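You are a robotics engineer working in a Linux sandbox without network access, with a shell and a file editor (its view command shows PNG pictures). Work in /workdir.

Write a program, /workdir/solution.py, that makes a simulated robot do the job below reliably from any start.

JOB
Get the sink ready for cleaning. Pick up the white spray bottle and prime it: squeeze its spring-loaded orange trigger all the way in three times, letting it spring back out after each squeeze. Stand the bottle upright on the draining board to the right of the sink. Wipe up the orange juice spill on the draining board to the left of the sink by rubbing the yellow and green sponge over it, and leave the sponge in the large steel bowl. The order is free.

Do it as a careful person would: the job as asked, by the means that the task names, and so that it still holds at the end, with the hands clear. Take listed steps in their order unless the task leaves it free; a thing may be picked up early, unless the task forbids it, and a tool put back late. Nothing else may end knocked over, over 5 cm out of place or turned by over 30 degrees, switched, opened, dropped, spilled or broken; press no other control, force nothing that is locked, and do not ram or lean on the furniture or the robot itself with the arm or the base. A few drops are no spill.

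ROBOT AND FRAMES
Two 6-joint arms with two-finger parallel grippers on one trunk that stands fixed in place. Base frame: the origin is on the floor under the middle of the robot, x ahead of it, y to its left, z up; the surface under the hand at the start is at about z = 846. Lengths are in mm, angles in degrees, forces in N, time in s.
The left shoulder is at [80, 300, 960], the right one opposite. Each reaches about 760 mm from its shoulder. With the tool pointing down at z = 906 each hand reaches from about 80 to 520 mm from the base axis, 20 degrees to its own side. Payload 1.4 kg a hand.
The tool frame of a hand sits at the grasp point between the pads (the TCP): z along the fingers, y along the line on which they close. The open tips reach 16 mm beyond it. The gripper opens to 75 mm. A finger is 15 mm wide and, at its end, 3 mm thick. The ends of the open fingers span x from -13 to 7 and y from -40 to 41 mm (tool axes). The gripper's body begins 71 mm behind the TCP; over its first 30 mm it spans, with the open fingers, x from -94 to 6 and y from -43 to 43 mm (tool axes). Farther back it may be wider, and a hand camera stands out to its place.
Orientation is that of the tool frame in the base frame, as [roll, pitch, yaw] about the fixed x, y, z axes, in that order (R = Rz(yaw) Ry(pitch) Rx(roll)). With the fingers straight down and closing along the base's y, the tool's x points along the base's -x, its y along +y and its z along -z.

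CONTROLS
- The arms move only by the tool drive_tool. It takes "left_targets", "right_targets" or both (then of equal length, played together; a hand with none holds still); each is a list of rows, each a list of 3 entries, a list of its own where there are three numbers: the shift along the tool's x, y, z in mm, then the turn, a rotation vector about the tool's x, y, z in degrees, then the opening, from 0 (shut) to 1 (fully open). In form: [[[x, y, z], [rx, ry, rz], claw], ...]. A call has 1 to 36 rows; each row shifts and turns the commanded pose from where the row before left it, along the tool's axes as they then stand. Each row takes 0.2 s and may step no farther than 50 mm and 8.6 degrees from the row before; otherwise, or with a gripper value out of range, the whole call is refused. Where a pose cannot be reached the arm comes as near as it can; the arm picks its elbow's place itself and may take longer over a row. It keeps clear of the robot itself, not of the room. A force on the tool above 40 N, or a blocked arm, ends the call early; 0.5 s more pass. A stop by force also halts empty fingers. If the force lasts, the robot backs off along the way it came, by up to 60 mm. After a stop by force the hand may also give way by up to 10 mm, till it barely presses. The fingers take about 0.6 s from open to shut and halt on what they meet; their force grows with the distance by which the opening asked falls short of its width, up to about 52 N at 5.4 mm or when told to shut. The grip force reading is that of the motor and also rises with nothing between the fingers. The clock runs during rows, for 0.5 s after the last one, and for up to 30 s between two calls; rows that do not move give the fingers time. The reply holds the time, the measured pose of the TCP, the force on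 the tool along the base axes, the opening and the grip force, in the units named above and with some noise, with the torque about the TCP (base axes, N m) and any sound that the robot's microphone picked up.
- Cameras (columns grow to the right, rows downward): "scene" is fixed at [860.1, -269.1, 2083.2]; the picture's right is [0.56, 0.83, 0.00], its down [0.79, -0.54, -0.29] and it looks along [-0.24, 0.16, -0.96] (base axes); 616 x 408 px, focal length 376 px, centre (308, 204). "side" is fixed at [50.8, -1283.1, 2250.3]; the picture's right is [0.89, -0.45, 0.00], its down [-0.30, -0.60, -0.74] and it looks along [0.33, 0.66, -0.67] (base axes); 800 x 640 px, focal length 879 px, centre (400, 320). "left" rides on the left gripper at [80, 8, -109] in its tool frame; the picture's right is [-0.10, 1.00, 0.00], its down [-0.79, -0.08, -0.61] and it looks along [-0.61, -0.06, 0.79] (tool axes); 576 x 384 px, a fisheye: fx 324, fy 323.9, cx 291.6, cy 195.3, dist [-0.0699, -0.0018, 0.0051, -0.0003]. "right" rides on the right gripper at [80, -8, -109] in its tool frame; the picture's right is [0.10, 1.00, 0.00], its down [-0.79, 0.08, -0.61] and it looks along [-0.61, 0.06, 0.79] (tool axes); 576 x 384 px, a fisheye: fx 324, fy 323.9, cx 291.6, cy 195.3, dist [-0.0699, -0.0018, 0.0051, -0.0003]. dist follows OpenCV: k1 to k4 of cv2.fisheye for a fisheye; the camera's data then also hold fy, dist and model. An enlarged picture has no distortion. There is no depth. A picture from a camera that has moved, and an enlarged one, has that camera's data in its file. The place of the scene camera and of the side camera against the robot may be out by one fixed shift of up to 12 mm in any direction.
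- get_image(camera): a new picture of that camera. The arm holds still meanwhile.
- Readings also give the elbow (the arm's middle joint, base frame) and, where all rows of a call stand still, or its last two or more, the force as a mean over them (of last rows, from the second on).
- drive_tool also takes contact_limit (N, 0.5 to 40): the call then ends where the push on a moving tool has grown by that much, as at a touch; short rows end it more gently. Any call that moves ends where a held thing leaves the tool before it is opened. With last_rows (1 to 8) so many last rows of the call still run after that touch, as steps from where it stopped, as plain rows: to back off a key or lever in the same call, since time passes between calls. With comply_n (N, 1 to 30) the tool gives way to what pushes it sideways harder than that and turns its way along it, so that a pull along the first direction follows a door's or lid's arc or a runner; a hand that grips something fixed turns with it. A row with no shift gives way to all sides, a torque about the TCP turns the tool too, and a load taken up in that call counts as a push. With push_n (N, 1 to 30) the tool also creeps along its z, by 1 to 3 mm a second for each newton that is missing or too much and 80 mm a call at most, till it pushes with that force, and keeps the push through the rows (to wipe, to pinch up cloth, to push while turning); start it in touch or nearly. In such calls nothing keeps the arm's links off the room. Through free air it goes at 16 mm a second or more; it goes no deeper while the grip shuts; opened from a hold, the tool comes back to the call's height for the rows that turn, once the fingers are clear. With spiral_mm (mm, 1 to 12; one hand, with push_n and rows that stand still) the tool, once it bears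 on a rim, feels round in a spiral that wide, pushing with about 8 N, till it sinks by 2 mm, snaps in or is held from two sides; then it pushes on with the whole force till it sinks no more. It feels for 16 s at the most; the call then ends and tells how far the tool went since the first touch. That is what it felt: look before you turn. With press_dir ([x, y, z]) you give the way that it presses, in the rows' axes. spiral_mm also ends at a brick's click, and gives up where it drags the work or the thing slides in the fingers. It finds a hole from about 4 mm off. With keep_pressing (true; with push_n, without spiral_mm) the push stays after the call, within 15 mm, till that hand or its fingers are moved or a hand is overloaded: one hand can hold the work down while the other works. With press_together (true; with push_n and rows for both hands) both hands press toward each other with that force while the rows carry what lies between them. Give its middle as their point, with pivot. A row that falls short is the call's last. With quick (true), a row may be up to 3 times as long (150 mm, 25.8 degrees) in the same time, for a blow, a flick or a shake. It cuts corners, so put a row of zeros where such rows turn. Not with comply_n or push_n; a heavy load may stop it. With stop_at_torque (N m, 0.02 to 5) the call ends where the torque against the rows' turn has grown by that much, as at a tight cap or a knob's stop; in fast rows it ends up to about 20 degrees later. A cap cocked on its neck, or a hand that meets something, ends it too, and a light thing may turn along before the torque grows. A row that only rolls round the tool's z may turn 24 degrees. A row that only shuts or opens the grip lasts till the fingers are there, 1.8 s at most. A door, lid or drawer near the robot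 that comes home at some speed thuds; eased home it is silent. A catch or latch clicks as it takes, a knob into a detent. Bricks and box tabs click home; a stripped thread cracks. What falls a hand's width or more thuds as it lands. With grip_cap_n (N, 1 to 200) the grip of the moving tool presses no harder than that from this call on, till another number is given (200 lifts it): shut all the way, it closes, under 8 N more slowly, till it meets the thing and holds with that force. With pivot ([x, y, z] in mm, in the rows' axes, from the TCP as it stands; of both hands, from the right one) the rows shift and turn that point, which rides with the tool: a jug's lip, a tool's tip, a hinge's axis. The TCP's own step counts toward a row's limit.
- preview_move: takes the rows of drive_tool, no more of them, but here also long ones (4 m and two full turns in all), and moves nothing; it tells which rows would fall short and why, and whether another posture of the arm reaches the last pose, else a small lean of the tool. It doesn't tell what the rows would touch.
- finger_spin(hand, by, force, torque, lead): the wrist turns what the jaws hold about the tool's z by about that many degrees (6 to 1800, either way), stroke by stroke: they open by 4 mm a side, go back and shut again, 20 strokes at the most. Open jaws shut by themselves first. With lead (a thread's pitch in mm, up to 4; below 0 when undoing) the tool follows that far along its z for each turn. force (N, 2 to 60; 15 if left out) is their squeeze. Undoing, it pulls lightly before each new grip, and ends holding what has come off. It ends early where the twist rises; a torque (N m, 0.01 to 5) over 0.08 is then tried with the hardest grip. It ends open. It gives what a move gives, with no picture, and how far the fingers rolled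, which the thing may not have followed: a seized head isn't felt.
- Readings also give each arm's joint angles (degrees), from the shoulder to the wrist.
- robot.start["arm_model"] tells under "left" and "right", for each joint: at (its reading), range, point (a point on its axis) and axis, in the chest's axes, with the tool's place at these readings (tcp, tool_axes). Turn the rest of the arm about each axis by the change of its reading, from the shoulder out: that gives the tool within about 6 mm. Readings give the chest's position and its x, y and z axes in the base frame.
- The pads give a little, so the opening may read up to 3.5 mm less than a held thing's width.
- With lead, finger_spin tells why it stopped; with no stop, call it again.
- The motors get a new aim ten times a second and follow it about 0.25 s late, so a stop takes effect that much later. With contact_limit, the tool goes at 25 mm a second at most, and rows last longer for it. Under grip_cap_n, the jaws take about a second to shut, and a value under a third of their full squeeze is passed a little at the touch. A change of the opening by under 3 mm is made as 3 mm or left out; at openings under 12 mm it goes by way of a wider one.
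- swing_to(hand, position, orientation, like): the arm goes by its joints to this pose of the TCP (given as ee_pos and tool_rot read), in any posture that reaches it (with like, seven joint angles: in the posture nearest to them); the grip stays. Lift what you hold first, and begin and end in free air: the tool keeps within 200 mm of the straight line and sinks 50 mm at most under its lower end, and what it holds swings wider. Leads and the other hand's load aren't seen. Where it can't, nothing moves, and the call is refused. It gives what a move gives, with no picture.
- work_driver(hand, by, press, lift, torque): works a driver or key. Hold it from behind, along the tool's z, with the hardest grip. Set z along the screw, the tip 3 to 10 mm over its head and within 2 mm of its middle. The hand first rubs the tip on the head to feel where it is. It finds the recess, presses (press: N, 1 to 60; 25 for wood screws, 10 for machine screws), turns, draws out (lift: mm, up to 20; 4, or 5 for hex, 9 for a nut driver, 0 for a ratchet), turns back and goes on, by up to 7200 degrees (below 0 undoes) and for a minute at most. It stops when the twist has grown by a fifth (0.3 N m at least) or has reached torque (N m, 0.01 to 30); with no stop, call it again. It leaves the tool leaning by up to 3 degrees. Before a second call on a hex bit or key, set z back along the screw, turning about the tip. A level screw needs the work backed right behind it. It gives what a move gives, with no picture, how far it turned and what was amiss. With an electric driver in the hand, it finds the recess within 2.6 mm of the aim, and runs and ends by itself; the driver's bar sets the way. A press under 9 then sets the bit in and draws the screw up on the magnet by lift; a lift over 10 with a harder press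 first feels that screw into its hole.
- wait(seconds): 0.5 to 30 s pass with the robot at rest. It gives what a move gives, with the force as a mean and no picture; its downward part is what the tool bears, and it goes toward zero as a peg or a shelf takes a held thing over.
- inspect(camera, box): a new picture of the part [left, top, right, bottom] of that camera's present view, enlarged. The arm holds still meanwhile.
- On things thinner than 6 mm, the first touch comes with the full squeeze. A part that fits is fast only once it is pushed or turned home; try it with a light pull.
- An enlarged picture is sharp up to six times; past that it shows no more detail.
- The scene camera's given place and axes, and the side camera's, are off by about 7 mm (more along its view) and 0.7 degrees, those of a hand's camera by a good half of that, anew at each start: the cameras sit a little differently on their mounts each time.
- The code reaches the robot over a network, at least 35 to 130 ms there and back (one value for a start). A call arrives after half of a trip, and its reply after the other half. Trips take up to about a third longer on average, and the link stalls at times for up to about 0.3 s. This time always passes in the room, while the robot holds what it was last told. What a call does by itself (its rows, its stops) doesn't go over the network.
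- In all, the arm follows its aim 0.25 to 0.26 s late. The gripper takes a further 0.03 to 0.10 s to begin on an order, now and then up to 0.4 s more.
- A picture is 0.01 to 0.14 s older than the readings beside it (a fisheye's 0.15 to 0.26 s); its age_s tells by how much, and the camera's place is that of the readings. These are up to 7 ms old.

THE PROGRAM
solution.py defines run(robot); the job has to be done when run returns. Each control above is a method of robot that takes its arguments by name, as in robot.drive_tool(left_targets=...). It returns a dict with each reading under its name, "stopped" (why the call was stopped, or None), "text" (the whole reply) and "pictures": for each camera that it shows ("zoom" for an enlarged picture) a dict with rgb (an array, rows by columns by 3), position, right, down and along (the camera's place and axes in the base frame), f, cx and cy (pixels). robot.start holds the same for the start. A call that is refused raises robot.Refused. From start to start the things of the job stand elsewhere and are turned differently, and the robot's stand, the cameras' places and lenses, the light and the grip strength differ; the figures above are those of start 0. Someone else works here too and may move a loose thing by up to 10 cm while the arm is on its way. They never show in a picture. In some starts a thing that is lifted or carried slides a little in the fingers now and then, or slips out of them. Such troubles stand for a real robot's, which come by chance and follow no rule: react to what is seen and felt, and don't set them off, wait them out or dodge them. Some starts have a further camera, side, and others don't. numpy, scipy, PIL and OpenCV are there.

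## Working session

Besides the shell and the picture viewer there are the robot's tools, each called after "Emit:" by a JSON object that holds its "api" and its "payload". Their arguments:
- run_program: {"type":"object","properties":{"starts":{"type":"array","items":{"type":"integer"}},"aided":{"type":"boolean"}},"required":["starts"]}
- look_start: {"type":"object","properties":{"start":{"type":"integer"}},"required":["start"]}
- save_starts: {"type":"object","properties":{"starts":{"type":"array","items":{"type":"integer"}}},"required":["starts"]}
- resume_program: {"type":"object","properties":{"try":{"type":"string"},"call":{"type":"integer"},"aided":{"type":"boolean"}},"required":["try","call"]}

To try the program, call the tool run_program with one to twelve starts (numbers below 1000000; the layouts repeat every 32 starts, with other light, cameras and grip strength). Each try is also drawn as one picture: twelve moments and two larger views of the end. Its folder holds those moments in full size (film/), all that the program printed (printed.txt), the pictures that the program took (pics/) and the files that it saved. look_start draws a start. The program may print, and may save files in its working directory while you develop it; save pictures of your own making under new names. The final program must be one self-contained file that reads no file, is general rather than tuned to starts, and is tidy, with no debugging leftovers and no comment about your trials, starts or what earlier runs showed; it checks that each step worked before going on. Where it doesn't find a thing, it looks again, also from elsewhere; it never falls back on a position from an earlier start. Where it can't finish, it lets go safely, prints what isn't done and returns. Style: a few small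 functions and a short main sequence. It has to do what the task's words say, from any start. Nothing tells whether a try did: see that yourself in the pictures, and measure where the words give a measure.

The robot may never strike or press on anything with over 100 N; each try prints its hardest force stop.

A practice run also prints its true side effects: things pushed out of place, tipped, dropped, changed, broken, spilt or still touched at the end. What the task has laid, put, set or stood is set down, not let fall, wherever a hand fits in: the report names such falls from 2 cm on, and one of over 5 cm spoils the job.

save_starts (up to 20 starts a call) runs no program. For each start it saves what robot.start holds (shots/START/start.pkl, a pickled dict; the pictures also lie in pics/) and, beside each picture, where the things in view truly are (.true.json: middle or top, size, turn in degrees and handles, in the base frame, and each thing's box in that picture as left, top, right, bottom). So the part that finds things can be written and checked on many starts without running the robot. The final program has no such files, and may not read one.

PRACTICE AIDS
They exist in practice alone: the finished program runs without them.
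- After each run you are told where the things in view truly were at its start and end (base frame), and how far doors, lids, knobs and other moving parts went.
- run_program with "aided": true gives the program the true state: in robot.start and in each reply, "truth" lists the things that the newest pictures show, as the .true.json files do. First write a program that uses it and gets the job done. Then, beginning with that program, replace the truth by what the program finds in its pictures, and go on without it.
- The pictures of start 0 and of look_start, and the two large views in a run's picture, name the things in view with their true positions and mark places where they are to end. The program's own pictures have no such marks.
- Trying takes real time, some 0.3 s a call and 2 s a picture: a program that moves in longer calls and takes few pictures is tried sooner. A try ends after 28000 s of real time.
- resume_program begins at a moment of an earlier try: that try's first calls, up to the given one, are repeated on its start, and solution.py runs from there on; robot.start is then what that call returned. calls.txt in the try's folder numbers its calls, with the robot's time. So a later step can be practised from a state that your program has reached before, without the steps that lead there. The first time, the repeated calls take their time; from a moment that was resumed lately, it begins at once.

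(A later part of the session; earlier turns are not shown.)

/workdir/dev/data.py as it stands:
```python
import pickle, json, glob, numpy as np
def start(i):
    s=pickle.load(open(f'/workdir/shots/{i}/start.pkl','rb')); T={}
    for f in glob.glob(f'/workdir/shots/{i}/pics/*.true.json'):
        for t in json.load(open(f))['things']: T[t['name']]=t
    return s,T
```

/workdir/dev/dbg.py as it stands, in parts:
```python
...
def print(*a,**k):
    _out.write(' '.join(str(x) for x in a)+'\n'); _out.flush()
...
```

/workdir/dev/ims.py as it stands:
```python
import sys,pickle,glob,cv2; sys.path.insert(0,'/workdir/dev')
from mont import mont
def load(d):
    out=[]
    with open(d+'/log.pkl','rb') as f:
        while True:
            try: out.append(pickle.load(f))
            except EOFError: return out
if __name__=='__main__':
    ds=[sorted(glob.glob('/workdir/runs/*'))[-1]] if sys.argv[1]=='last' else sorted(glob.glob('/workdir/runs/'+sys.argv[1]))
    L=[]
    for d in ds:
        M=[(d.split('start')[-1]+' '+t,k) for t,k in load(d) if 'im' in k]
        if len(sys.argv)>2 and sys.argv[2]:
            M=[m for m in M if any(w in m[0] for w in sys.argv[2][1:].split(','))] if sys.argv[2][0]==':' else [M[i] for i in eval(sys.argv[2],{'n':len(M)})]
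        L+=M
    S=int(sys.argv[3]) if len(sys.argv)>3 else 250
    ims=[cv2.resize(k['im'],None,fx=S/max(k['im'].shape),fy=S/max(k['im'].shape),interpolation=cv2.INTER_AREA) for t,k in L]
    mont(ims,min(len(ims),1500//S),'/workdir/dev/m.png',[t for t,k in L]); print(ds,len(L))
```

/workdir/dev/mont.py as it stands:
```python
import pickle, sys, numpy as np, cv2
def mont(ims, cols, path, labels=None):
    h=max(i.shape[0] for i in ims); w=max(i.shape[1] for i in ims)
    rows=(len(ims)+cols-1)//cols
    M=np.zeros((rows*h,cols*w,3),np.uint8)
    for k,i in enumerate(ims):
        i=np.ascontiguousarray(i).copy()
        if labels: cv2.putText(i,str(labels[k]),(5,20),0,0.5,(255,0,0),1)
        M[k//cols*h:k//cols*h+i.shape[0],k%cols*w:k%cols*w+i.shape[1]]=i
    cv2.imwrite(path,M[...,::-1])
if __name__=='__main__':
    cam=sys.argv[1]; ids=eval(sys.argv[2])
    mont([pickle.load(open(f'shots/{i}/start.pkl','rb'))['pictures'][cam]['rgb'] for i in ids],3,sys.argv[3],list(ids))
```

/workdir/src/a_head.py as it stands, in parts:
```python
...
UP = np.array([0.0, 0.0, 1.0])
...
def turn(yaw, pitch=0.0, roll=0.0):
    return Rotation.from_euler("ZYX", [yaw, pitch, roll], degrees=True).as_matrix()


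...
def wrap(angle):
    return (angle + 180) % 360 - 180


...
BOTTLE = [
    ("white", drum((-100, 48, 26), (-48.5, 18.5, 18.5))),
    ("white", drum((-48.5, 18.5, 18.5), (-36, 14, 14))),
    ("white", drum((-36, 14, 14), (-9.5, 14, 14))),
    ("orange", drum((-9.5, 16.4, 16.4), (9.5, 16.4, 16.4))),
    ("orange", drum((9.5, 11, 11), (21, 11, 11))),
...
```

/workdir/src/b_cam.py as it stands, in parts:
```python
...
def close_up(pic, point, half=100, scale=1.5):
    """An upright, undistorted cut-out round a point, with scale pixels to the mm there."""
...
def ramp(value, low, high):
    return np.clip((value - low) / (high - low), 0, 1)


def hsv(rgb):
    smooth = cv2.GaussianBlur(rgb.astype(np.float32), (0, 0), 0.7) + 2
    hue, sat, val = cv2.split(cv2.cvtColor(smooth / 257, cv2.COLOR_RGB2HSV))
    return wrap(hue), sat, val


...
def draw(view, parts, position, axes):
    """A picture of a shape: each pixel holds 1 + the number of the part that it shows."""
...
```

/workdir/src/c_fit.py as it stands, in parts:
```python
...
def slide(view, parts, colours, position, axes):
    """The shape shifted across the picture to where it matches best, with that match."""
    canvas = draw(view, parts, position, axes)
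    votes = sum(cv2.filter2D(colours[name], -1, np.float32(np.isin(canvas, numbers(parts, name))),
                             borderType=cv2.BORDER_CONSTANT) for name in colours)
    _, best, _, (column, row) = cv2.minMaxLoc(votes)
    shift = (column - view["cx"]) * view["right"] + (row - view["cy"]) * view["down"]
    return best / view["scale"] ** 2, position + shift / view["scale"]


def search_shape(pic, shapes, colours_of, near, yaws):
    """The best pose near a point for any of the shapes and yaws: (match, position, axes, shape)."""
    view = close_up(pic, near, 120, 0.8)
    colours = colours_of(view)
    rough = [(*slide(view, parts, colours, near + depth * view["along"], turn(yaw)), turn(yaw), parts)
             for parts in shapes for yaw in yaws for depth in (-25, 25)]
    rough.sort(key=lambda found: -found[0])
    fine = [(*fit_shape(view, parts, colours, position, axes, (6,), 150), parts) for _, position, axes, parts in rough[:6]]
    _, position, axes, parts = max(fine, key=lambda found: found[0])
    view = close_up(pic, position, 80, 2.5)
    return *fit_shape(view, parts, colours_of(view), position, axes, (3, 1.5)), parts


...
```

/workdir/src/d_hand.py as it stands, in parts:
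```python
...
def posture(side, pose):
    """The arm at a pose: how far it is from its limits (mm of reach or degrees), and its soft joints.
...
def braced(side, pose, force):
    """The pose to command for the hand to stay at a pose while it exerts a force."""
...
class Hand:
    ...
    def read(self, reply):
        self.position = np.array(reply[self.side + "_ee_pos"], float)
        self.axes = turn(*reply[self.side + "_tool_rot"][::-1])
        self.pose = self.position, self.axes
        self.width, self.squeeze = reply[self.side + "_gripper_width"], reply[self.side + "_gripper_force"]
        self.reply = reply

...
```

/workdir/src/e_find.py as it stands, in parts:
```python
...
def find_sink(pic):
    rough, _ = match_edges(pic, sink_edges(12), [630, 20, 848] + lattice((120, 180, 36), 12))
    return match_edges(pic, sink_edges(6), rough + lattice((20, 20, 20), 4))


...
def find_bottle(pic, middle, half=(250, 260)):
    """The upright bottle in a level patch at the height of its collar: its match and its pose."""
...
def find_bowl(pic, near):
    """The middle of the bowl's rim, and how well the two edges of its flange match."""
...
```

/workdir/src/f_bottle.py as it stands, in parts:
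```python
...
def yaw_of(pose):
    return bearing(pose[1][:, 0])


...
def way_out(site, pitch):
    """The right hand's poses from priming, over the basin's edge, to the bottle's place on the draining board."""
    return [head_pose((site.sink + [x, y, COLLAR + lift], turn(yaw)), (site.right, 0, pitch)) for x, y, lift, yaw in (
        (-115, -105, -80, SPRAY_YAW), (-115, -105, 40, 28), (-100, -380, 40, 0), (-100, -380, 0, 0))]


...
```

View /workdir/dev/m.png

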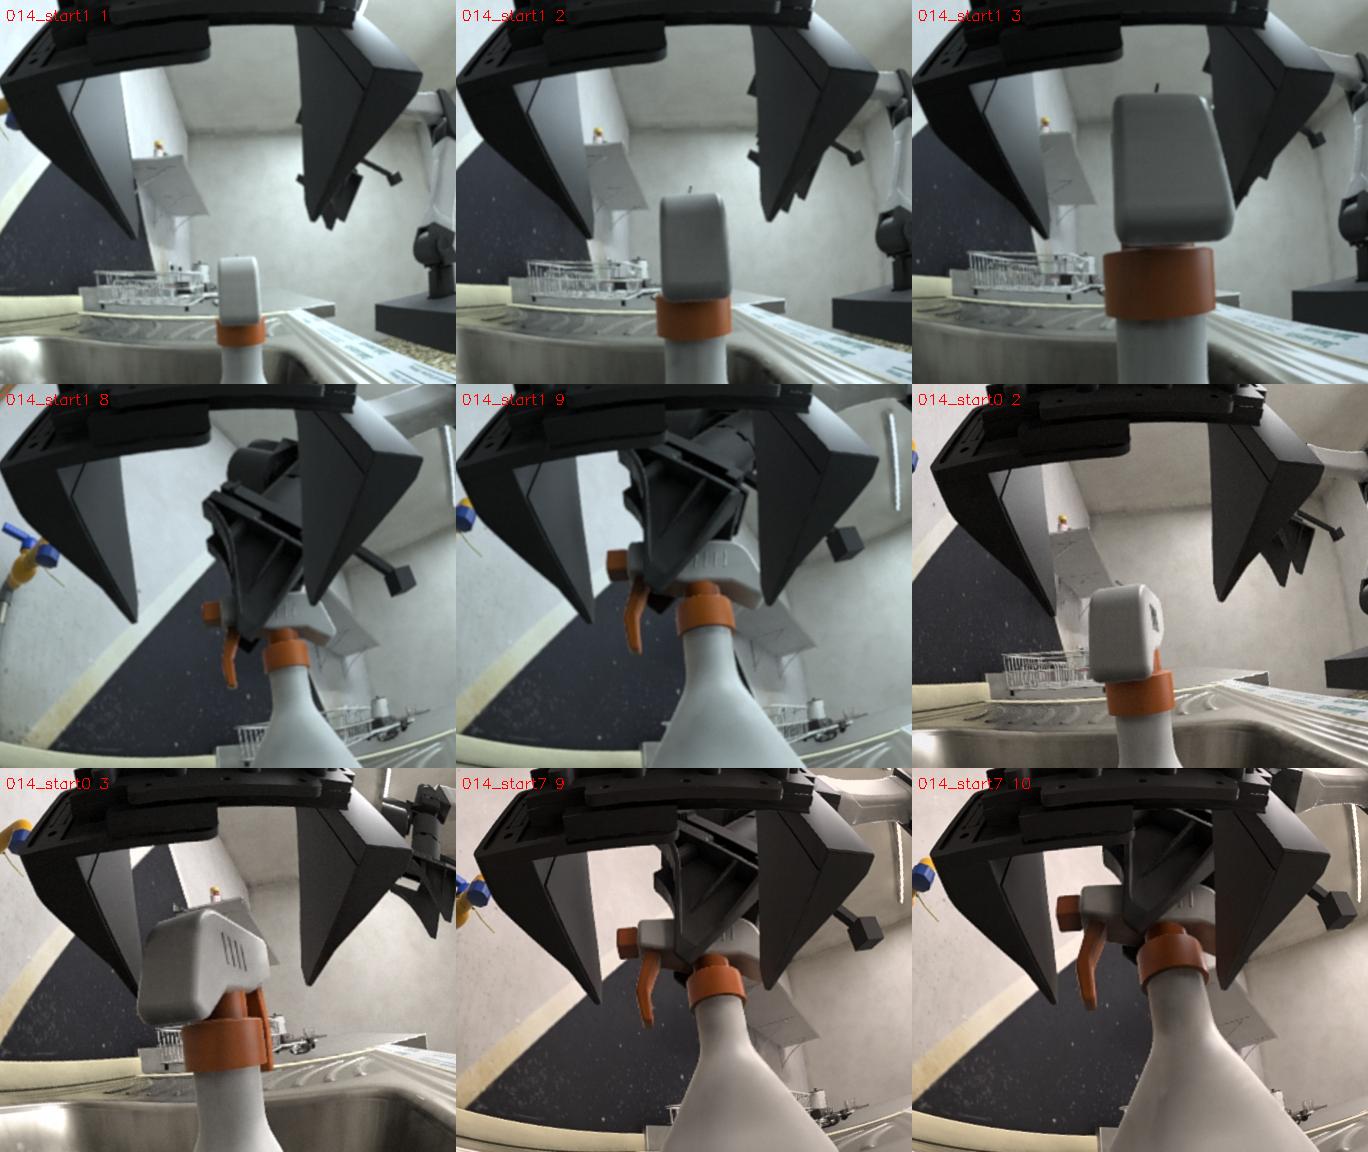

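```bash
cd /workdir && python3 - <<'E'
import re
s=open('src/c_fit.py').read()
s=s.replace('''    shift = (column - view["cx"]) * view["right"] + (row - view["cy"]) * view["down"]
    return best / view["scale"] ** 2, position + shift / view["scale"]
''','''    shift = (column - view["cx"]) * view["right"] + (row - view["cy"]) * view["down"]
    return best / view["scale"] ** 2, position + shift * np.linalg.norm(position - view["position"]) / view["f"]
''')
s=s.replace('''    rough = [(*slide(view, parts, colours, near + depth * view["along"], turn(yaw)), turn(yaw), parts)
             for parts in shapes for yaw in yaws for depth in (-25, 25)]
''','''    rough = [(*slide(view, parts, colours, near + share * (near - pic["position"]), turn(yaw)), turn(yaw), parts)
             for parts in shapes for yaw in yaws for share in (-0.24, -0.12, 0, 0.12)]
''')
open('src/c_fit.py','w').write(s)
E
cat > dev/tf.py <<'E'
# offline refit of logged bottle looks
import pickle,sys,time,glob,os; sys.path.insert(0,'dev')
exec(''.join(open(f).read() for f in sorted(glob.glob('src/[a-f]_*.py'))))
from mont import mont
from ims import load
from multiprocessing import Pool
cv2.setNumThreads(1)
np.set_printoptions(precision=1,suppress=True,linewidth=150)
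if os.path.exists('/tmp/patch.py'): exec(open('/tmp/patch.py').read())
def overlay(view,parts,P,A):
    c=draw(view,parts,P,A); im=view['rgb'].copy(); im[view['seen']<.5]//=2; im[cv2.morphologyEx(c,cv2.MORPH_GRADIENT,np.ones((2,2)))>0]=[255,0,255]; return im
def job(d):
    lines=[l for l in open(d+'/dbg.txt') if l.startswith(('survey','sight'))]
    L=[(t,k) for t,k in load(d) if t in('sight','survey')]
    out=[];prior=None;last=None
    for (t,k),l in zip(L,lines):
        if 'P' not in k: continue
        tr=eval(l.split('truth ')[1].split(']')[0]+']'); ty=float(l.split()[-2])+180 
        tr=np.array(tr)+[0,0,85]; t0=time.time()
        side=l.split()[1]
        if t=='survey':
            s,(P,A)=find_bottle(k['pic'],np.r_[k['P'][:2],917],(60,60))
        else:
            if tr[2]>940 and prior[0][2]<940: prior=(tr+[10,-5,8],turn(36))
            s,P,A,_=search_shape(k['pic'],[BOTTLE],bottle_colours,prior[0],yaw_of(prior)+np.array([-12,0,12]))
        prior=P,A
        out.append((f"{d.split('start')[1]} {t} {side} s{s:.0f} ({k['score']:.0f}) err{P-tr} ({k['P']-tr}) yaw{wrap(yaw_of(prior)-ty):.0f} ({wrap(yaw_of((0,k['A']))-ty):.0f}) d{np.linalg.norm(P-k['pic']['position']):.0f} {time.time()-t0:.1f}s",overlay(close_up(k['pic'],P,75,1.0),BOTTLE,P,A)))
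        if len(out)>=int(os.environ.get('N',12)): break
    return out
if __name__=='__main__':
    ds=sorted(sum((glob.glob('runs/'+g) for g in sys.argv[1:]),[]))
    with Pool(2) as p: R=sum(p.map(job,ds,1),[])
    for i,(l,_) in enumerate(R): print(i,l)
    mont([im for _,im in R],10,'dev/m.png',list(range(len(R))))
E
cat > /tmp/patch.py <<'E'
def bottle_colours(view):
    hue, sat, val = hsv(view["rgb"])
    orange = ramp(sat, 0.38, 0.66) * ramp(abs(hue - 18), 21, 15) * ramp(val, 0.05, 0.09)
    return {"orange": (2 * orange - 1) * view["seen"]}
E
python3 dev/tf.py '014*'
```

```text
0 0 survey right s2206 (2298) err[13.9 15.4 -6. ] ([13.7 15.1 -5.7]) yaw2 (2) d377 3.6s
1 0 sight left s714 (616) err[-2.6 -9.6 -3.2] ([ -2.7 -10.9  -3.2]) yaw0 (0) d234 1.6s
2 0 sight left s729 (475) err[-2.1 -7.9 -2.5] ([-2.5 -4.7 -2. ]) yaw0 (15) d168 1.3s
3 0 sight left s873 (520) err[ 0.8 -7.8 -0.7] ([-3.3 -1.7 -0.5]) yaw0 (10) d139 1.3s
4 0 survey right s728 (1552) err[9.1 7.  1.6] ([10.3  7.8 -0.2]) yaw3 (3) d324 3.2s
5 0 sight right s399 (469) err[15.4  5.4  1.2] ([14.1  5.1  1.8]) yaw2 (1) d223 1.4s
6 0 sight right s458 (529) err[16.3  2.4  0.7] ([12.3  2.   2.6]) yaw-0 (1) d182 1.5s
7 0 sight right s585 (671) err[13.2  2.9  0.9] ([12.2  2.9  1.2]) yaw-0 (0) d143 1.8s
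8 1 survey right s2237 (2798) err[ 9.7 17.9 -4.1] ([ 9.5 17.8 -4.1]) yaw3 (3) d370 3.9s
9 1 sight left s513 (385) err[  6.1 -24.3  -4.4] ([  5.8 -20.4  -3.7]) yaw1 (0) d257 1.5s
10 1 sight left s636 (385) err[ 4.8 -2.5  2.9] ([  6.3 -29.5  -1.2]) yaw-2 (-1) d153 1.5s
11 1 sight left s620 (525) err[  5.9 -10.1   4.6] ([ -3.3 -49.3  -1.7]) yaw0 (29) d113 1.5s
12 1 survey right s809 (948) err[ 9.2 13.   3. ] ([ 8.4 12.5  3.3]) yaw2 (2) d328 3.5s
13 1 sight right s233 (352) err[17.9  8.9  1.8] ([16.3  8.8  3. ]) yaw1 (1) d228 1.3s
14 1 sight right s238 (356) err[15.9  7.7  1. ] ([16.4  7.7  0.6]) yaw1 (1) d182 1.1s
15 1 sight right s335 (425) err[15.1  8.5  0.3] ([15.2  8.2  0.3]) yaw3 (2) d144 1.8s
16 1 sight left s1015 (787) err[-3.1 -4.2 10.6] ([-2.9 -4.6 10.6]) yaw-2 (-2) d245 1.7s
17 1 sight left s924 (64) err[-0.6 -5.7 13.5] ([-83.9 -16.6  53. ]) yaw-0 (29) d198 1.7s
18 4 survey right s568 (672) err[36.4 34.1 16.9] ([45.4 41.8 12.1]) yaw0 (-1) d498 3.7s
19 4 sight left s1546 (1446) err[  6.  -10.1   0.5] ([  6.3 -10.1   0.3]) yaw3 (3) d187 1.6s
20 5 survey right s2104 (2152) err[11.5 18.2  0.5] ([11.8 18.4  0.3]) yaw3 (3) d443 4.6s
21 7 survey right s1821 (1930) err[27.9 30.3 11.5] ([27.  29.8 11.9]) yaw-5 (-5) d487 4.4s
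22 7 sight left s2096 (2228) err[ 7.3 -1.8 -6.5] ([ 7.5 -2.1 -6.6]) yaw-1 (-1) d225 1.9s
23 7 sight left s2141 (2004) err[10.3 -5.  -3.5] ([10.2 -5.  -3.4]) yaw-1 (-0) d180 1.9s
24 7 sight left s2522 (2450) err[ 7.4 -5.3 -1.4] ([ 7.1 -5.1 -1.4]) yaw-0 (-0) d137 1.9s
25 7 survey right s1254 (1439) err[13.3 12.1  8.8] ([12.3 11.1  9.8]) yaw2 (1) d313 3.6s
26 7 sight right s441 (491) err[13.8 11.7  1. ] ([13.8 11.7  1. ]) yaw1 (1) d221 1.7s
27 7 sight right s522 (580) err[ 8.5 14.1  2.2] ([ 8.6 14.4  2.1]) yaw1 (1) d182 1.5s
28 7 sight right s597 (645) err[ 6.5 20.   1.5] ([ 6.6 20.3  1.2]) yaw1 (1) d149 1.2s
29 7 sight left s1429 (1208) err[17.8 -9.9 -4.7] ([ 17.9 -10.   -4.6]) yaw1 (1) d260 1.2s
30 7 sight left s1319 (1043) err[ 16.4 -14.3   0.3] ([ 16.6 -14.5   0.3]) yaw1 (1) d201 1.5s
31 7 sight left s884 (77) err[ 14.4 -13.2   0.7] ([-56.2 -29.3  25.1]) yaw1 (15) d167 1.5s
32 8 survey right s1571 (1682) err[ 20.4   9.8 -17.6] ([ 19.    8.9 -16.7]) yaw0 (0) d393 4.2s
33 8 sight left s1785 (1724) err[  6.4   8.8 -10.9] ([  5.8   8.6 -10.6]) yaw-2 (-1) d199 2.0s
34 8 sight left s1953 (1896) err[  6.4   9.3 -10.3] ([  6.2   9.3 -10.3]) yaw-2 (-2) d176 1.5s
35 8 sight left s2515 (2443) err[ 5.5  7.8 -8.7] ([ 5.8  8.1 -8.7]) yaw-2 (-2) d134 1.7s
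36 8 survey right s1444 (1621) err[ 5.8 -1.5 -8.6] ([ 5.8 -1.6 -8.7]) yaw1 (1) d323 3.3s
37 8 sight right s917 (948) err[ 7.2  1.5 -4.5] ([ 7.3  1.4 -4.4]) yaw-1 (-1) d211 1.2s
38 8 sight right s996 (961) err[ 5.7  5.3 -3.2] ([ 5.9  5.8 -3.2]) yaw-0 (-0) d173 1.1s
39 8 sight right s934 (854) err[ 5.4  5.1 -2. ] ([ 7.5 12.8 -2.7]) yaw-0 (3) d131 1.1s
40 8 survey left s1605 (1620) err[-14.9  -5.2 -13.5] ([-15.3  -4.7 -12.9]) yaw-3 (-3) d381 2.6s
41 8 sight right s492 (578) err[ 6.6  0.4 -6.3] ([ 6.8  0.6 -6.3]) yaw0 (-0) d235 1.1s
42 8 sight right s548 (623) err[ 9.2  1.  -5.8] ([ 9.   0.6 -5.6]) yaw0 (0) d178 1.1s
43 8 sight right s679 (762) err[ 7.2 -0.3 -2.8] ([ 6.9 -0.6 -2.7]) yaw1 (1) d135 1.0s
```

View /workdir/dev/m.png

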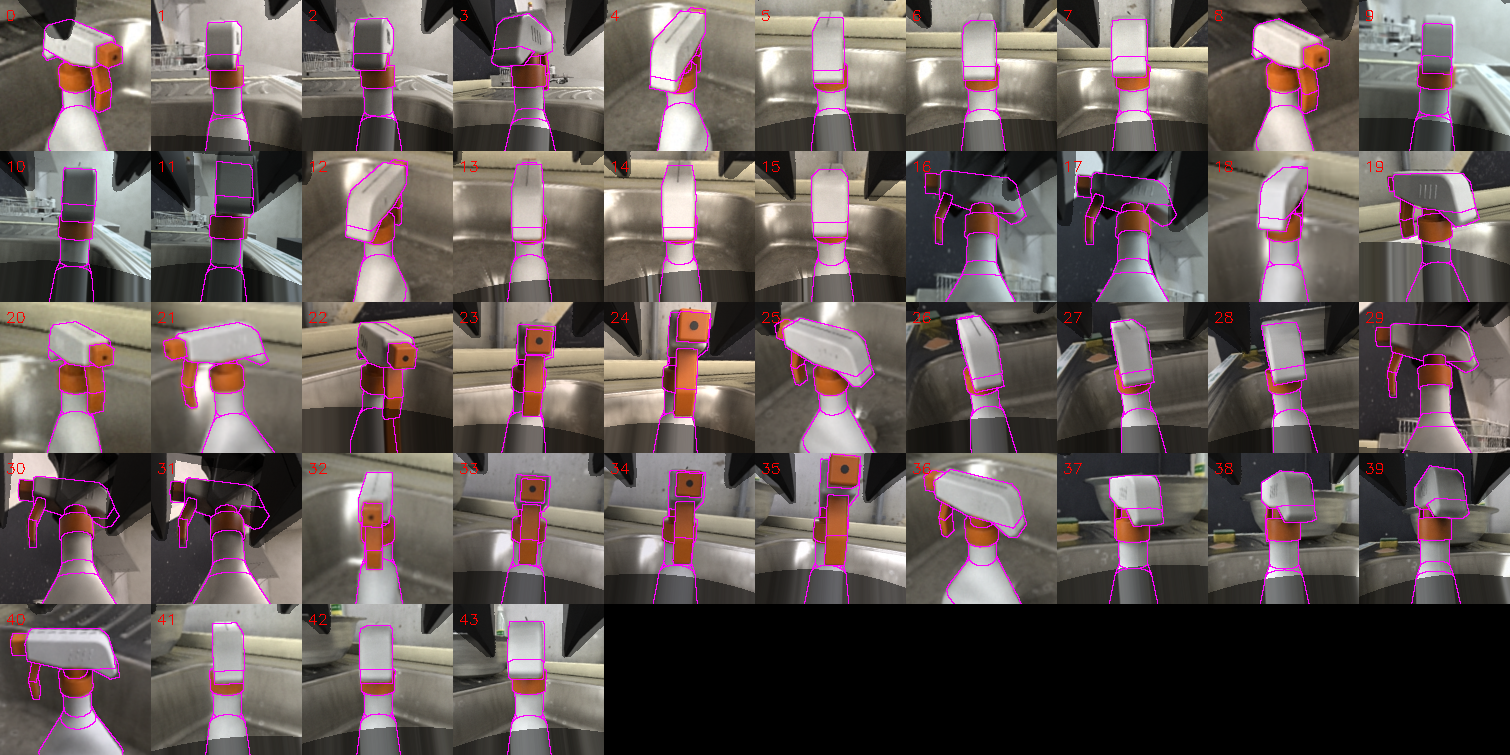

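```bash
cd /workdir && cat > /tmp/b.py <<'E'
import sys,glob; sys.path.insert(0,'dev')
exec(''.join(open(f).read() for f in sorted(glob.glob('src/[a-f]_*.py'))))
np.set_printoptions(precision=0,suppress=True,linewidth=170)
for S in ((605,-50),(605,50),(655,0),(655,100),(670,135)):
    site=SimpleNamespace(sink=np.r_[S,848.],bowl=np.r_[S,848.]+[70,421,144],right=SimpleNamespace(side='right'))
    for pitch in (15,22,30,35,40,45):
        W=way_out(site,pitch); B=[braced('right',p,7.5*UP) for p in W]
        print(S,pitch,'slack',np.array([posture('right',p)[0] for p in W]),'braced',np.array([posture('right',p)[0] for p in B]),'lag',np.array([np.linalg.norm(p[0]-b[0]) for p,b in zip(W,B)]))
E
python3 /tmp/b.py; grep -h -B3 -A8 "blocked" runs/0{08,09,10}*/dbg.txt | cut -c1-220 | head -60; grep -B6 -A3 "^moved" runs/014_start{7,8}/dbg.txt | cut -c1-200 | head -24
```

```text
(605, -50) 15 slack [36. 59. 52. 52.] braced [38. 61. 51. 51.] lag [71. 76. 73. 73.]
(605, -50) 22 slack [43. 63. 54. 54.] braced [46. 62. 53. 53.] lag [69. 71. 68. 69.]
(605, -50) 30 slack [53. 53. 51. 56.] braced [54. 61. 55. 55.] lag [64. 64. 62. 63.]
(605, -50) 35 slack [56. 44. 42. 52.] braced [55. 51. 49. 57.] lag [61. 59. 57. 59.]
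(605, -50) 40 slack [58. 34. 32. 43.] braced [57. 41. 37. 49.] lag [56. 53. 52. 54.]
(605, -50) 45 slack [53. 24. 20. 33.] braced [59. 27. 18. 39.] lag [52. 47. 46. 49.]
(605, 50) 15 slack [43. 66. 57. 47.] braced [45. 69. 59. 50.] lag [80. 81. 77. 77.]
(605, 50) 22 slack [50. 68. 66. 56.] braced [53. 73. 68. 58.] lag [77. 76. 71. 73.]
(605, 50) 30 slack [60. 53. 54. 63.] braced [62. 61. 62. 69.] lag [71. 68. 64. 66.]
(605, 50) 35 slack [67. 42. 45. 54.] braced [68. 44. 52. 62.] lag [67. 63. 59. 61.]
(605, 50) 40 slack [62. 26. 35. 46.] braced [69. 24. 42. 52.] lag [62. 57. 53. 56.]
(605, 50) 45 slack [53.  6. 25. 37.] braced [59.  4. 31. 43.] lag [57. 50. 48. 50.]
(655, 0) 15 slack [49. 67. 62. 59.] braced [52. 67. 62. 62.] lag [80. 83. 80. 80.]
(655, 0) 22 slack [57. 67. 63. 63.] braced [57. 67. 63. 63.] lag [76. 77. 75. 76.]
(655, 0) 30 slack [59. 51. 51. 61.] braced [59. 48. 58. 64.] lag [71. 69. 67. 69.]
(655, 0) 35 slack [61. 31. 41. 52.] braced [60. 28. 38. 59.] lag [67. 64. 62. 64.]
(655, 0) 40 slack [59. 10. 20. 42.] braced [61.  9. 18. 46.] lag [62. 57. 56. 59.]
(655, 0) 45 slack [ 49. -11.  -0.  29.] braced [ 55. -11.  -0.  26.] lag [57. 50. 48. 53.]
(655, 100) 15 slack [60. 70. 66. 57.] braced [61. 70. 69. 60.] lag [88. 87. 81. 82.]
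(655, 100) 22 slack [68. 55. 68. 66.] braced [69. 50. 72. 69.] lag [84. 81. 76. 77.]
(655, 100) 30 slack [70. 22. 53. 62.] braced [70. 19. 61. 70.] lag [78. 73. 68. 70.]
(655, 100) 35 slack [66.  0. 42. 53.] braced [70.  0. 43. 60.] lag [73. 65. 63. 65.]
(655, 100) 40 slack [ 54. -21.  26.  43.] braced [ 50. -21.  23.  50.] lag [68. 61. 57. 59.]
(655, 100) 45 slack [ 33. -42.   5.  33.] braced [ 29. -42.   4.  31.] lag [62. 57. 50. 53.]
(670, 135) 15 slack [69. 59. 67. 61.] braced [63. 54. 66. 64.] lag [91. 90. 82. 82.]
(670, 135) 22 slack [72. 31. 67. 67.] braced [72. 28. 67. 67.] lag [87. 84. 77. 78.]
(670, 135) 30 slack [69. -2. 51. 61.] braced [64. -2. 52. 68.] lag [81. 73. 69. 71.]
(670, 135) 35 slack [ 48. -23.  35.  51.] braced [ 44. -23.  31.  59.] lag [76. 69. 63. 66.]
(670, 135) 40 slack [ 27. -44.  14.  41.] braced [ 24. -44.  12.  39.] lag [70. 66. 57. 60.]
(670, 135) 45 slack [  6. -66.  -7.  22.] braced [  5. -66.  -7.  19.] lag [64. 62. 50. 54.]
  r t55.1 n2 p[582.3   3.  955.7] e[39.8 34.3  1.2] lag[22.1 13.6 74.1] [ -0.8 -12.4  -2.5] w23.9 g48.5 f[ 4.4  1.7 -7.5]  
  r t56.1 n2 p[589.9   6.5 966.1] e[39.4 31.5  0.6] lag[21.  14.  83.6] [ -0.3 -13.5  -2.5] w23.9 g48.1 f[ 4.   2.9 -8.3]  
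  r t57.0 n1 p[590.2   8.3 969.2] e[39.7 31.2  0.8] lag[19.6 12.6 90. ] [ -0.4 -14.3  -2.9] w23.9 g48.2 f[ -0.6   0.4 -11.9]  
  r t58.3 n1 p[581.3   1.6 947.3] e[39.9 35.5  1.6] lag[0. 0. 0.] [0. 0. 0.] w23.7 g47.1 f[-1.5 -0.2 -1.3]  ['stops so far: 1', 'stopped in row 1 (right hand): the arm was blocked; the commanded pose is now the measured 
TROUBLE the right hand was stopped: stopped in row 1 (right hand): the arm was blocked; the commanded pose is now the measured one
--
    dq [ 0.  -2.8  0.   7.4 -6.7  0.1  0. ]
  r t20.8 n1 p[ 525.6 -380.3  851.8] e[-7.8 78.5  0.5] lag[  4.4   0.3 -88.8] [-0.2  1.5 -0.5] w0.0 g0.0 f[-5.4 -0.4 32.7]  ['stops so far: 1, the hardest at 40 N']
    dq [ 0.  -2.9  0.   8.  -7.1  0.2  0. ]
  r t22.0 n1 p[ 516.3 -378.8  862.5] e[-6.6 80.2  1.7] lag[0. 0. 0.] [0. 0. 0.] w0.0 g0.1 f[-0.9  0.6  4.5]  ['stops so far: 2, the hardest at 40 N', 'stopped in row 1 (right hand): the arm was blocked (hand on something
the right hand was stopped: stopped in row 1 (right hand): the arm was blocked (hand on something outside); the commanded pose is now the measured one
  r t23.2 n3 p[ 513.7 -378.8  934.8] e[-7.1 79.6  1.1] lag[-3.7 -1.2 20.2] [-0.9  0.4 -1.1] w0.0 g0.0 f[ 0.3 -0.1 -2.1]  ['stops so far: 2, the hardest at 40 N']
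TEST 730 35
  r t27.6 n18 p[ 739.7 -383.1  868. ] e[-8.  33.1 89.6] lag[-9.7  3.1 -3. ] [-0.   1.9  0.4] w0.0 g0.0 f[ 0.7 -0.8  0.7]  ['stops so far: 2, the hardest at 40 N']
  r t28.7 n3 p[ 745.9 -384.6  856.6] e[-7.9 30.8 89.7] lag[-15.9   4.6 -21.6] [-0.1  4.2  0.3] w0.0 g0.0 f[-3.6 -0.2  4.4]  ['stops so far: 2, the hardest at 40 N']
    dq [-0.1  2.4  0.   0.1 -4.9 -0.2  0. ]
  r t29.5 n1 p[ 748.2 -385.2  856.2] e[-7.7 29.7 89.8] lag[-18.2   5.2 -29.2] [-0.3  5.3  0.2] w0.0 g0.1 f[-8.3  1.3  5.8]  ['stops so far: 2, the hardest at 40 N']
    dq [-0.2  3.   0.   0.1 -6.5 -0.5  0.2]
  r t30.2 n1 p[ 750.8 -386.5  855.5] e[-7.4 28.6 90.1] lag[-20.8   6.5 -36.5] [-0.6  6.4 -0.1] w0.0 g0.0 f[-10.9   2.    5.8]  ['stops so far: 2, the hardest at 40 N']
--
    dq [ -0.5  10.5   0.   -6.1 -18.3  -1.9   2.2]
  r t37.0 n1 p[ 779.1 -392.1  862.3] e[-7.1 17.9 91.8] lag[ -49.1   12.1 -115.3] [-0.9 17.1 -1.8] w0.0 g0.1 f[-12.4  -0.1  15.4]  ['stops so far: 2, the hardest at 40 N']
    dq [ -0.5  11.2   0.   -6.7 -19.8  -1.7   2.6]
  r t38.3 n1 p[ 783.3 -392.2  873.9] e[-6.3 14.8 92.3] lag[0. 0. 0.] [0. 0. 0.] w0.0 g0.1 f[-0.4 -0.6  0.7]  ['stops so far: 3, the hardest at 40 N', 'stopped in row 1 (right hand): the arm was blocked (hand on something
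the right hand was stopped: stopped in row 1 (right hand): the arm was blocked (hand on something outside); the commanded pose is now the measured one
  r t39.6 n4 p[ 708.6 -379.9  933.2] e[-8.2 38.  90.3] lag[ 1.4 -0.1 21.8] [ 0.2 -3.  -0.3] w0.0 g0.0 f[-4.   1.2 -3.6]  ['stops so far: 3, the hardest at 40 N']
runs/014_start7/dbg.txt-sight left score 2450 [646.1  88.9 915.6] yaw 158.5 in tool [28.9 -2.  17.3] truth [639.0, 94.0, 832.0] -21.0 0
runs/014_start7/dbg.txt-  l t39.5 n1 p[648.5  89.2 949.3] e[-21.4  34.7   0. ] lag[-3.2 -1.2 -5.4] [ 0.1  0.9 -0.2] w75.1 g0.1 f[ 2.9 -1.1  2. ]  
runs/014_start7/dbg.txt-  l t40.3 n1 p[647.   88.1 947.4] e[-21.4  35.1  -0. ] lag[-3.6 -0.4 -1.7] [ 0.   0.7 -0.2] w75.1 g0.1 f[ 9.9 -2.9  1.3]  
runs/014_start7/dbg.txt-  l t44.6 n2 p[645.1  88.9 945. ] e[-21.4  35.8   0.1] lag[-1.7 -1.2  0.7] [-0.   0.  -0.2] w25.4 g8.4 f[-0.3  0.7  1.2] {'grip_cap_n': 12} 
runs/014_start7/dbg.txt-  l t45.6 n2 p[647.1  93.1 945.7] e[-19.9  35.7   1.5] lag[-3.7 -5.4  0. ] [-1.5  0.1 -1.7] w24.0 g58.3 f[-0.7  1.3  0.2] {'grip_cap_n': 200} 
runs/014_start7/dbg.txt-  l t50.9 n23 p[505.2   3.6 985.7] e[-89.2  35.7   0. ] lag[  3.7 -16.   43.9] [ 0.5 -6.7  6.2] w23.5 g55.0 f[-14.5   4.9 -12.6]  
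runs/014_start7/dbg.txt:moved [505.2   3.6 985.7] bottle [[496.0, 12.0, 870.0], -88.0, 3] sponge [397.0, 567.0, 864.0] [875.0, 854.0, 853.0, 875.0] bowl [[675.0, 471.0, 919.0], 0]
runs/014_start7/dbg.txt-  l t52.7 n6 p[506.8   2.5 949.1] e[-89.   35.4   0.2] lag[  5.4 -16.3  35.7] [ 0.4 -6.4  6. ] w24.0 g57.5 f[ 7.7 -1.3 -0.3]  
runs/014_start7/dbg.txt-  l t53.9 n3 p[506.    3.8 947.3] e[-89.2  35.7   0. ] lag[ 1.  -3.8 -4.6] [-0.8 -0.7  0. ] w23.8 g57.9 f[-11.8   3.2  -1.9]  
runs/014_start7/dbg.txt-  l t54.6 n1 p[506.5   5.  947.6] e[-89.4  35.7   0.1] lag[-0.5 -1.2 -0.3] [-0.6 -0.7 -0.1] w23.8 g57.6 f[-5.4  1.  -1.6]  
--
runs/014_start8/dbg.txt-  l t36.8 n1 p[629.  112.3 945.9] e[25.7 29.7 -0.7] lag[-1.4  2.1 -5.7] [0.5 0.4 1.1] w75.0 g0.0 f[ 2.4 -2.4  1.1]  
runs/014_start8/dbg.txt-sight left score 2443 [625.8 112.1 908.3] yaw -153.7 in tool [34.   1.4 16.1] truth [620.0, 104.0, 832.0] 28.0 0
runs/014_start8/dbg.txt-  l t40.5 n1 p[626.1 111.8 943.5] e[26.  30.1  0.1] lag[-1.1  2.2 -4.3] [0.8 0.2 0.9] w75.0 g0.1 f[-6.4  5.7 -1.3]  
runs/014_start8/dbg.txt-  l t44.9 n2 p[625.2 113.5 941.9] e[26.3 30.2  0.8] lag[-0.2  0.5 -2.7] [0.5 0.1 0.1] w24.4 g13.2 f[ 1.1 -0.9  1.6] {'grip_cap_n': 12} 
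runs/014_start8/dbg.txt-  l t45.8 n2 p[624.6 115.9 942.2] e[27.2 30.   1.6] lag[ 0.4 -1.9 -3. ] [-0.5  0.4 -0.7] w23.8 g49.1 f[ 4.3 -3.4  0.6] {'grip_cap_n': 200} 
runs/014_start8/dbg.txt-  l t52.8 n32 p[557.   77.5 980.8] e[-85.   30.9  -1.8] lag[  9.7 -10.   44. ] [ 1.5 -6.2  7.9] w23.8 g49.3 f[ 3.2 -0.6 -6.1]  
runs/014_start8/dbg.txt:moved [557.   77.5 980.8] bottle [[552.0, 84.0, 863.0], -83.0, 4] sponge [467.0, 526.0, 863.0] [864.0, 876.0, 850.0, 850.0] bowl [[725.0, 521.0, 919.0], 0]
runs/014_start8/dbg.txt-  l t54.6 n6 p[561.3  73.9 950.2] e[-84.5  29.1  -0.2] lag[ 8.9 -7.2 29.9] [ 0.9 -4.4  6.4] w23.8 g49.4 f[10.7  1.1 -0.3]  
runs/014_start8/dbg.txt-  l t55.8 n3 p[561.2  74.3 948.8] e[-84.3  29.3  -0.4] lag[ 1.8  1.7 -9.6] [0.3 0.7 0.4] w23.8 g49.6 f[6.9 0.9 4.1]  
runs/014_start8/dbg.txt-  l t56.8 n2 p[560.3  72.9 948.9] e[-84.5  29.3  -0.4] lag[ 0.9  1.4 -0.1] [0.5 0.7 0.4] w23.8 g49.4 f[1.6 0.1 0.1]  
--
runs/014_start8/dbg.txt-sight right score 854 [572.5  95.8 914.3] yaw 99.7 in tool [31.3  3.  21.1] truth [565.0, 83.0, 832.0] -83.0 0
runs/014_start8/dbg.txt-  r t97.4 n1 p[575.8  94.4 952.9] e[74.6 21.9 -0.6] lag[-1.4  3.9 -4.9] [0.9 0.  0.5] w75.0 g0.1 f[-12.1  -6.8  -2. ]  
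```

```bash
cd /workdir && grep -E "heard|click|trigger|cap_n': 35|^sight left" runs/010_start10/dbg.txt | cut -c1-260; cat > /tmp/c.py <<'E'
import sys,glob,time; sys.path.insert(0,'dev')
exec(''.join(open(f).read() for f in sorted(glob.glob('src/[a-f]_*.py'))))
from data import start
from multiprocessing import Pool
cv2.setNumThreads(1)
np.set_printoptions(precision=0,suppress=True,linewidth=170)
def job(i):
    s,T=start(i); S=np.r_[np.array(T['right draining board']['top'][:2])+[0,385],848]; B=np.array(T['large steel bowl']['centre'])+[0,0,73]
    out=[]
    for cam in ('scene','side'):
        if cam in s['pictures']:
            pic=dict(s['pictures'][cam]); pic['seen']=np.ones(pic['rgb'].shape[:2],np.float32)
            k,sc=find_sink(pic); k2=np.r_[k[:2],848]
            # slide along the view ray to the known height
            r=k-pic['position']; k3=k+r*(848-k[2])/r[2]
            b,bs=find_bowl(pic,k+[60,400,144])
            out.append((k-S,sc,k3-S,b[:3]-B-(k-S),bs))
    return i,out
with Pool(2) as p: R=p.map(job,list(range(0,31))+list(range(32,42)))
for i,o in R: print(i,*[f"| {a} {sc:.2f} {c[:2]} bowl{b} {bs:.2f}" for a,sc,c,b,bs in o])
for j in (0,1):
    for m in (0,2): E=np.array([o[j][m] for i,o in R if len(o)>j]); print(j,m,E.mean(0),E.std(0),abs(E).max(0))
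E
python3 /tmp/c.py
```

```text
sight left score 1134 [ 465.5 -106.5 1008.7] yaw 36.3 in tool [-25.2 -44.6 106.8] truth [477.0, -103.0, 903.0] -142.0 1
sight left score 1222 [ 467.2 -105.7 1007.4] yaw 38.8 in tool [-13.7 -14.7  57.8] truth [477.0, -103.0, 902.0] -142.0 1
sight left score 985 [ 468.1 -106.4 1006.1] yaw 39.5 in tool [-11.1 -15.5  27.9] truth [477.0, -103.0, 902.0] -142.0 1
trigger -0.0 75.0 {'name': 'spray bottle', 'centre': [484.0, -116.0, 903.0], 'size': [111.0, 58.0, 270.0], 'yaw': -143.0, 'tilt': 2, 'foot_top_z': [766.0, 1039.0]}
  l t95.8 n2 p[475.7 -95.6 993.8] e[-50.8   6.1  -1.5] lag[ 4.6 -0.1 -3.9] [0.5 0.3 1.2] w49.8 g30.2 f[-4.2  4.2 -0.6] {'grip_cap_n': 35} ['heard: click']
trigger 20.0 49.8 {'name': 'spray bottle', 'centre': [490.0, -112.0, 906.0], 'size': [111.0, 58.0, 270.0], 'yaw': -143.0, 'tilt': 2, 'foot_top_z': [769.0, 1042.0]}
trigger -0.0 74.8 {'name': 'spray bottle', 'centre': [488.0, -113.0, 905.0], 'size': [111.0, 58.0, 270.0], 'yaw': -143.0, 'tilt': 1, 'foot_top_z': [769.0, 1040.0]}
  l t103.0 n2 p[475.5 -95.9 993.2] e[-50.8   6.3  -1.7] lag[ 4.8  0.2 -3.3] [0.5 0.2 1.3] w49.1 g30.0 f[-1.4  2.9  0.8] {'grip_cap_n': 35} ['heard: click']
trigger 20.0 49.1 {'name': 'spray bottle', 'centre': [491.0, -111.0, 906.0], 'size': [111.0, 58.0, 270.0], 'yaw': -143.0, 'tilt': 2, 'foot_top_z': [770.0, 1043.0]}
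trigger -0.0 74.9 {'name': 'spray bottle', 'centre': [488.0, -113.0, 904.0], 'size': [111.0, 58.0, 270.0], 'yaw': -143.0, 'tilt': 1, 'foot_top_z': [768.0, 1040.0]}
  l t110.2 n2 p[476.2 -95.6 992.2] e[-50.7   6.4  -1.6] lag[ 4.1 -0.1 -2.3] [0.4 0.  1.2] w48.8 g29.3 f[-1.3  2.1  0.3] {'grip_cap_n': 35} ['heard: click']
trigger 20.0 48.8 {'name': 'spray bottle', 'centre': [491.0, -110.0, 906.0], 'size': [111.0, 58.0, 270.0], 'yaw': -143.0, 'tilt': 2, 'foot_top_z': [770.0, 1043.0]}
trigger -0.0 74.8 {'name': 'spray bottle', 'centre': [488.0, -112.0, 904.0], 'size': [111.0, 58.0, 270.0], 'yaw': -143.0, 'tilt': 1, 'foot_top_z': [768.0, 1041.0]}
0 | [-1.  8. 24.] 0.66 [-5. 13.] bowl[ 5. -8.  8.] 0.56 | [-13.   8. -12.] 0.74 [-18.  -3.] bowl[-2. -9. 12.] 0.62
1 | [ 5.  2. -4.] 0.77 [5. 3.] bowl[ 5. -4.  5.] 0.54 | [-3. 10. -8.] 0.73 [-3.  3.] bowl[1. 2. 0.] 0.63
2 | [ 25. -10.  12.] 0.63 [ 33. -15.] bowl[-1. -2. -2.] 0.67 | [-7. -6. 16.] 0.70 [-10.  13.] bowl[-3.  4. -7.] 0.59
3 | [-7. -8. -4.] 0.73 [ -9. -13.] bowl[13.  5.  1.] 0.51 | [-15.   4. -24.] 0.76 [-30. -28.] bowl[ 5. -6.  5.] 0.55
4 | [  7.  14. -32.] 0.69 [-16.  28.] bowl[-6. -0. 23.] 0.67 | [-37.  30. -12.] 0.53 [-31.   5.] bowl[ 43. -23.  36.] 0.74
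5 | [15. -2. -4.] 0.85 [14. -2.] bowl[ 3. -5.  6.] 0.62 | [-5.  2. -4.] 0.78 [-7. -1.] bowl[ -3. -13.  17.] 0.59
6 | [ 1.  6. 12.] 0.60 [16. 36.] bowl[ 65. 104. -15.] 0.42 | [-7.  2. -4.] 0.76 [-7. -3.] bowl[  7. -24.  11.] 0.58
7 | [-3. 10.  4.] 0.80 [-1. 13.] bowl[12. -3.  2.] 0.49 | [-11.  50. -16.] 0.58 [-10.  -1.] bowl[ 14. -78.  32.] 0.31
8 | [  3.  36. -12.] 0.78 [-1. 38.] bowl[ -1. -10.  19.] 0.74 | [-9. 16.  8.] 0.65 [-10.  26.] bowl[11. -7.  3.] 0.66
9 | [-11.  -4.   4.] 0.73 [-9. -4.] bowl[ 7. -4.  1.] 0.61 | [ 1. 12. -4.] 0.76 [ 1. 13.] bowl[ 4. -4.  8.] 0.58
10 | [  1.   8. -20.] 0.82 [ -0. -11.] bowl[  3. -29.  25.] 0.55 | [-15.   8.   4.] 0.79 [-13.  11.] bowl[ 1. -6.  7.] 0.55
11 | [ 9. 14.  0.] 0.73 [ 9. 14.] bowl[  8. -12.   7.] 0.68 | [-7. 10.  0.] 0.69 [-7. 10.] bowl[  1. -14.  20.] 0.62
12 | [  3. -10.   0.] 0.79 [  3. -10.] bowl[ 6. -1. -1.] 0.63 | [-13. -10.  16.] 0.60 [-15.   7.] bowl[ -4.  17. -17.] 0.64
13 | [7. 6. 0.] 0.77 [7. 6.] bowl[-1. -5. 10.] 0.67 | [15.  6. -8.] 0.71 [ 8. 10.] bowl[-4. -0. 15.] 0.62
14 | [-11.  -6.   0.] 0.74 [-11.  -6.] bowl[ 1. -6. 14.] 0.67 | [-3.  6.  8.] 0.84 [-1. 13.] bowl[ 2. -5. 10.] 0.58
15 | [-15.  10.  -4.] 0.77 [-15.  11.] bowl[ 4. -3.  7.] 0.73 | [-3.  6.  4.] 0.84 [-2.  9.] bowl[11. -1.  0.] 0.59
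16 | [  1.   8. -16.] 0.74 [-7. -9.] bowl[-19. -49.  31.] 0.50 | [-11.  12.   4.] 0.80 [-9. 16.] bowl[  1. -17.  13.] 0.55
17 | [-7. 18.  8.] 0.71 [-2. 14.] bowl[ 1. -3.  6.] 0.68 | [  5.   6. -20.] 0.81 [ -3. -13.] bowl[  4. -14.  11.] 0.58
18 | [-7. 10.  0.] 0.74 [-7. 10.] bowl[ 10. -10.   8.] 0.51 | [-3.  2.  4.] 0.69 [-3.  9.] bowl[ 8. 21. -7.] 0.65
19 | [ 7. 10.  0.] 0.78 [ 7. 10.] bowl[ 4. -8. 21.] 0.59 | [-1.  2. -8.] 0.59 [ 0. -7.] bowl[5. 4. 1.] 0.59
20 | [-13.  -4.  16.] 0.64 [-16.  15.] bowl[-5. 12. -7.] 0.55 | [-9. 12. -8.] 0.77 [-12.   8.] bowl[ 5. -6. 15.] 0.54
21 | [-19.   6. -20.] 0.81 [-23.  13.] bowl[ 2. -2. 20.] 0.64 | [-7. -2.  4.] 0.82 [-6.  2.] bowl[ -0. -16.   8.] 0.62
22 | [-27.   6.   4.] 0.47 [-20.  15.] bowl[ 116. -113.   30.] 0.42 | [-11.   2.  -4.] 0.71 [-14. -10.] bowl[-25. -91.  26.] 0.59
23 | [-11.   2. -16.] 0.74 [-12.   8.] bowl[ 3. -4. 11.] 0.62 | [-7.  2. -8.] 0.80 [-10.   2.] bowl[ 7. -4.  7.] 0.61
24 | [ 9. -6. 16.] 0.76 [ 7. 14.] bowl[ -1. -59.  35.] 0.55
25 | [ -7. -16.  -8.] 0.65 [-10. -44.] bowl[ 7.  5. -5.] 0.51 | [  1. -28.  -4.] 0.62 [ -1. -45.] bowl[ 11.  67. -10.] 0.51
26 | [ -3.  18. -12.] 0.76 [-7. 20.] bowl[ -0. -11.  29.] 0.66 | [-3. -6.  0.] 0.79 [-3. -6.] bowl[7. 4. 3.] 0.57
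27 | [ 3. 10. -4.] 0.77 [ 2. 12.] bowl[ 3. -5. 16.] 0.60 | [-9. 22.  0.] 0.44 [-9. 22.] bowl[ 6. -5.  0.] 0.75
28 | [ 9.  2. -4.] 0.54 [1. 5.] bowl[ 7. -3.  6.] 0.62
29 | [-13.   6.   8.] 0.73 [-13.   4.] bowl[ 3. -3. -2.] 0.54 | [ 3. 10. 20.] 0.70 [14. 25.] bowl[ 4. -9.  6.] 0.53
30 | [-27.  22. -16.] 0.74 [-39. -21.] bowl[20. 42.  6.] 0.50 | [-11.  14.  12.] 0.85 [-12.  24.] bowl[  3. -20.  13.] 0.63
32 | [3. 0. 8.] 0.51 [ 2. 17.] bowl[5. 5. 5.] 0.60 | [ 3. -8.  4.] 0.76 [ 5. -4.] bowl[  7. -12.   9.] 0.61
33 | [-15.   2.   8.] 0.72 [-16.   3.] bowl[ 8. -3. -5.] 0.60 | [-7. 10.  8.] 0.74 [-7. 19.] bowl[8. 1. 0.] 0.63
34 | [-23.   2.  16.] 0.81 [-19.  20.] bowl[  3. -11.   7.] 0.57 | [-7. 10.  8.] 0.46 [-9. 21.] bowl[ 4. -6.  2.] 0.60
35 | [ 9. -4.  0.] 0.78 [ 9. -4.] bowl[ -8. -18.  19.] 0.48
36 | [-13.  10. -20.] 0.68 [-26.  18.] bowl[ 2. -4.  9.] 0.67 | [ -1.  14. -12.] 0.73 [-0.  6.] bowl[ 4. -4.  5.] 0.64
37 | [-21.  10. -12.] 0.84 [-24.  13.] bowl[ 7. -8. 16.] 0.71 | [ 3.  2. -4.] 0.68 [4. 0.] bowl[  4. -21.  23.] 0.67
38 | [-3. 10. -4.] 0.69 [-2. 11.] bowl[ 9. -7. -2.] 0.60 | [ 9.  2. -8.] 0.68 [ 7. -6.] bowl[  1. -13.  14.] 0.65
39 | [-19.  10.   4.] 0.74 [-16.  20.] bowl[ -89. -236.   63.] 0.50 | [-7.  2. -4.] 0.69 [-10.  -9.] bowl[ -40. -139.   39.] 0.47
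40 | [ 7. 12.  0.] 0.83 [ 7. 12.] bowl[ 2. -5.  7.] 0.71 | [-13.   4.   0.] 0.74 [-13.   4.] bowl[11. -4.  6.] 0.72
41 | [ 5. 12. -4.] 0.77 [ 4. 13.] bowl[ 2. -5.  5.] 0.68 | [  5.   0. -20.] 0.57 [-14.   8.] bowl[ 1. -2. 16.] 0.61
0 0 [-4.  6. -2.] [12. 10. 12.] [27. 36. 32.]
0 2 [-5.  7.  0.] [13. 15.  0.] [39. 44.  0.]
1 0 [-6.  6. -2.] [ 8. 12. 10.] [37. 50. 24.]
1 2 [-7.  4.  0.] [ 9. 14.  0.] [31. 45.  0.]
```

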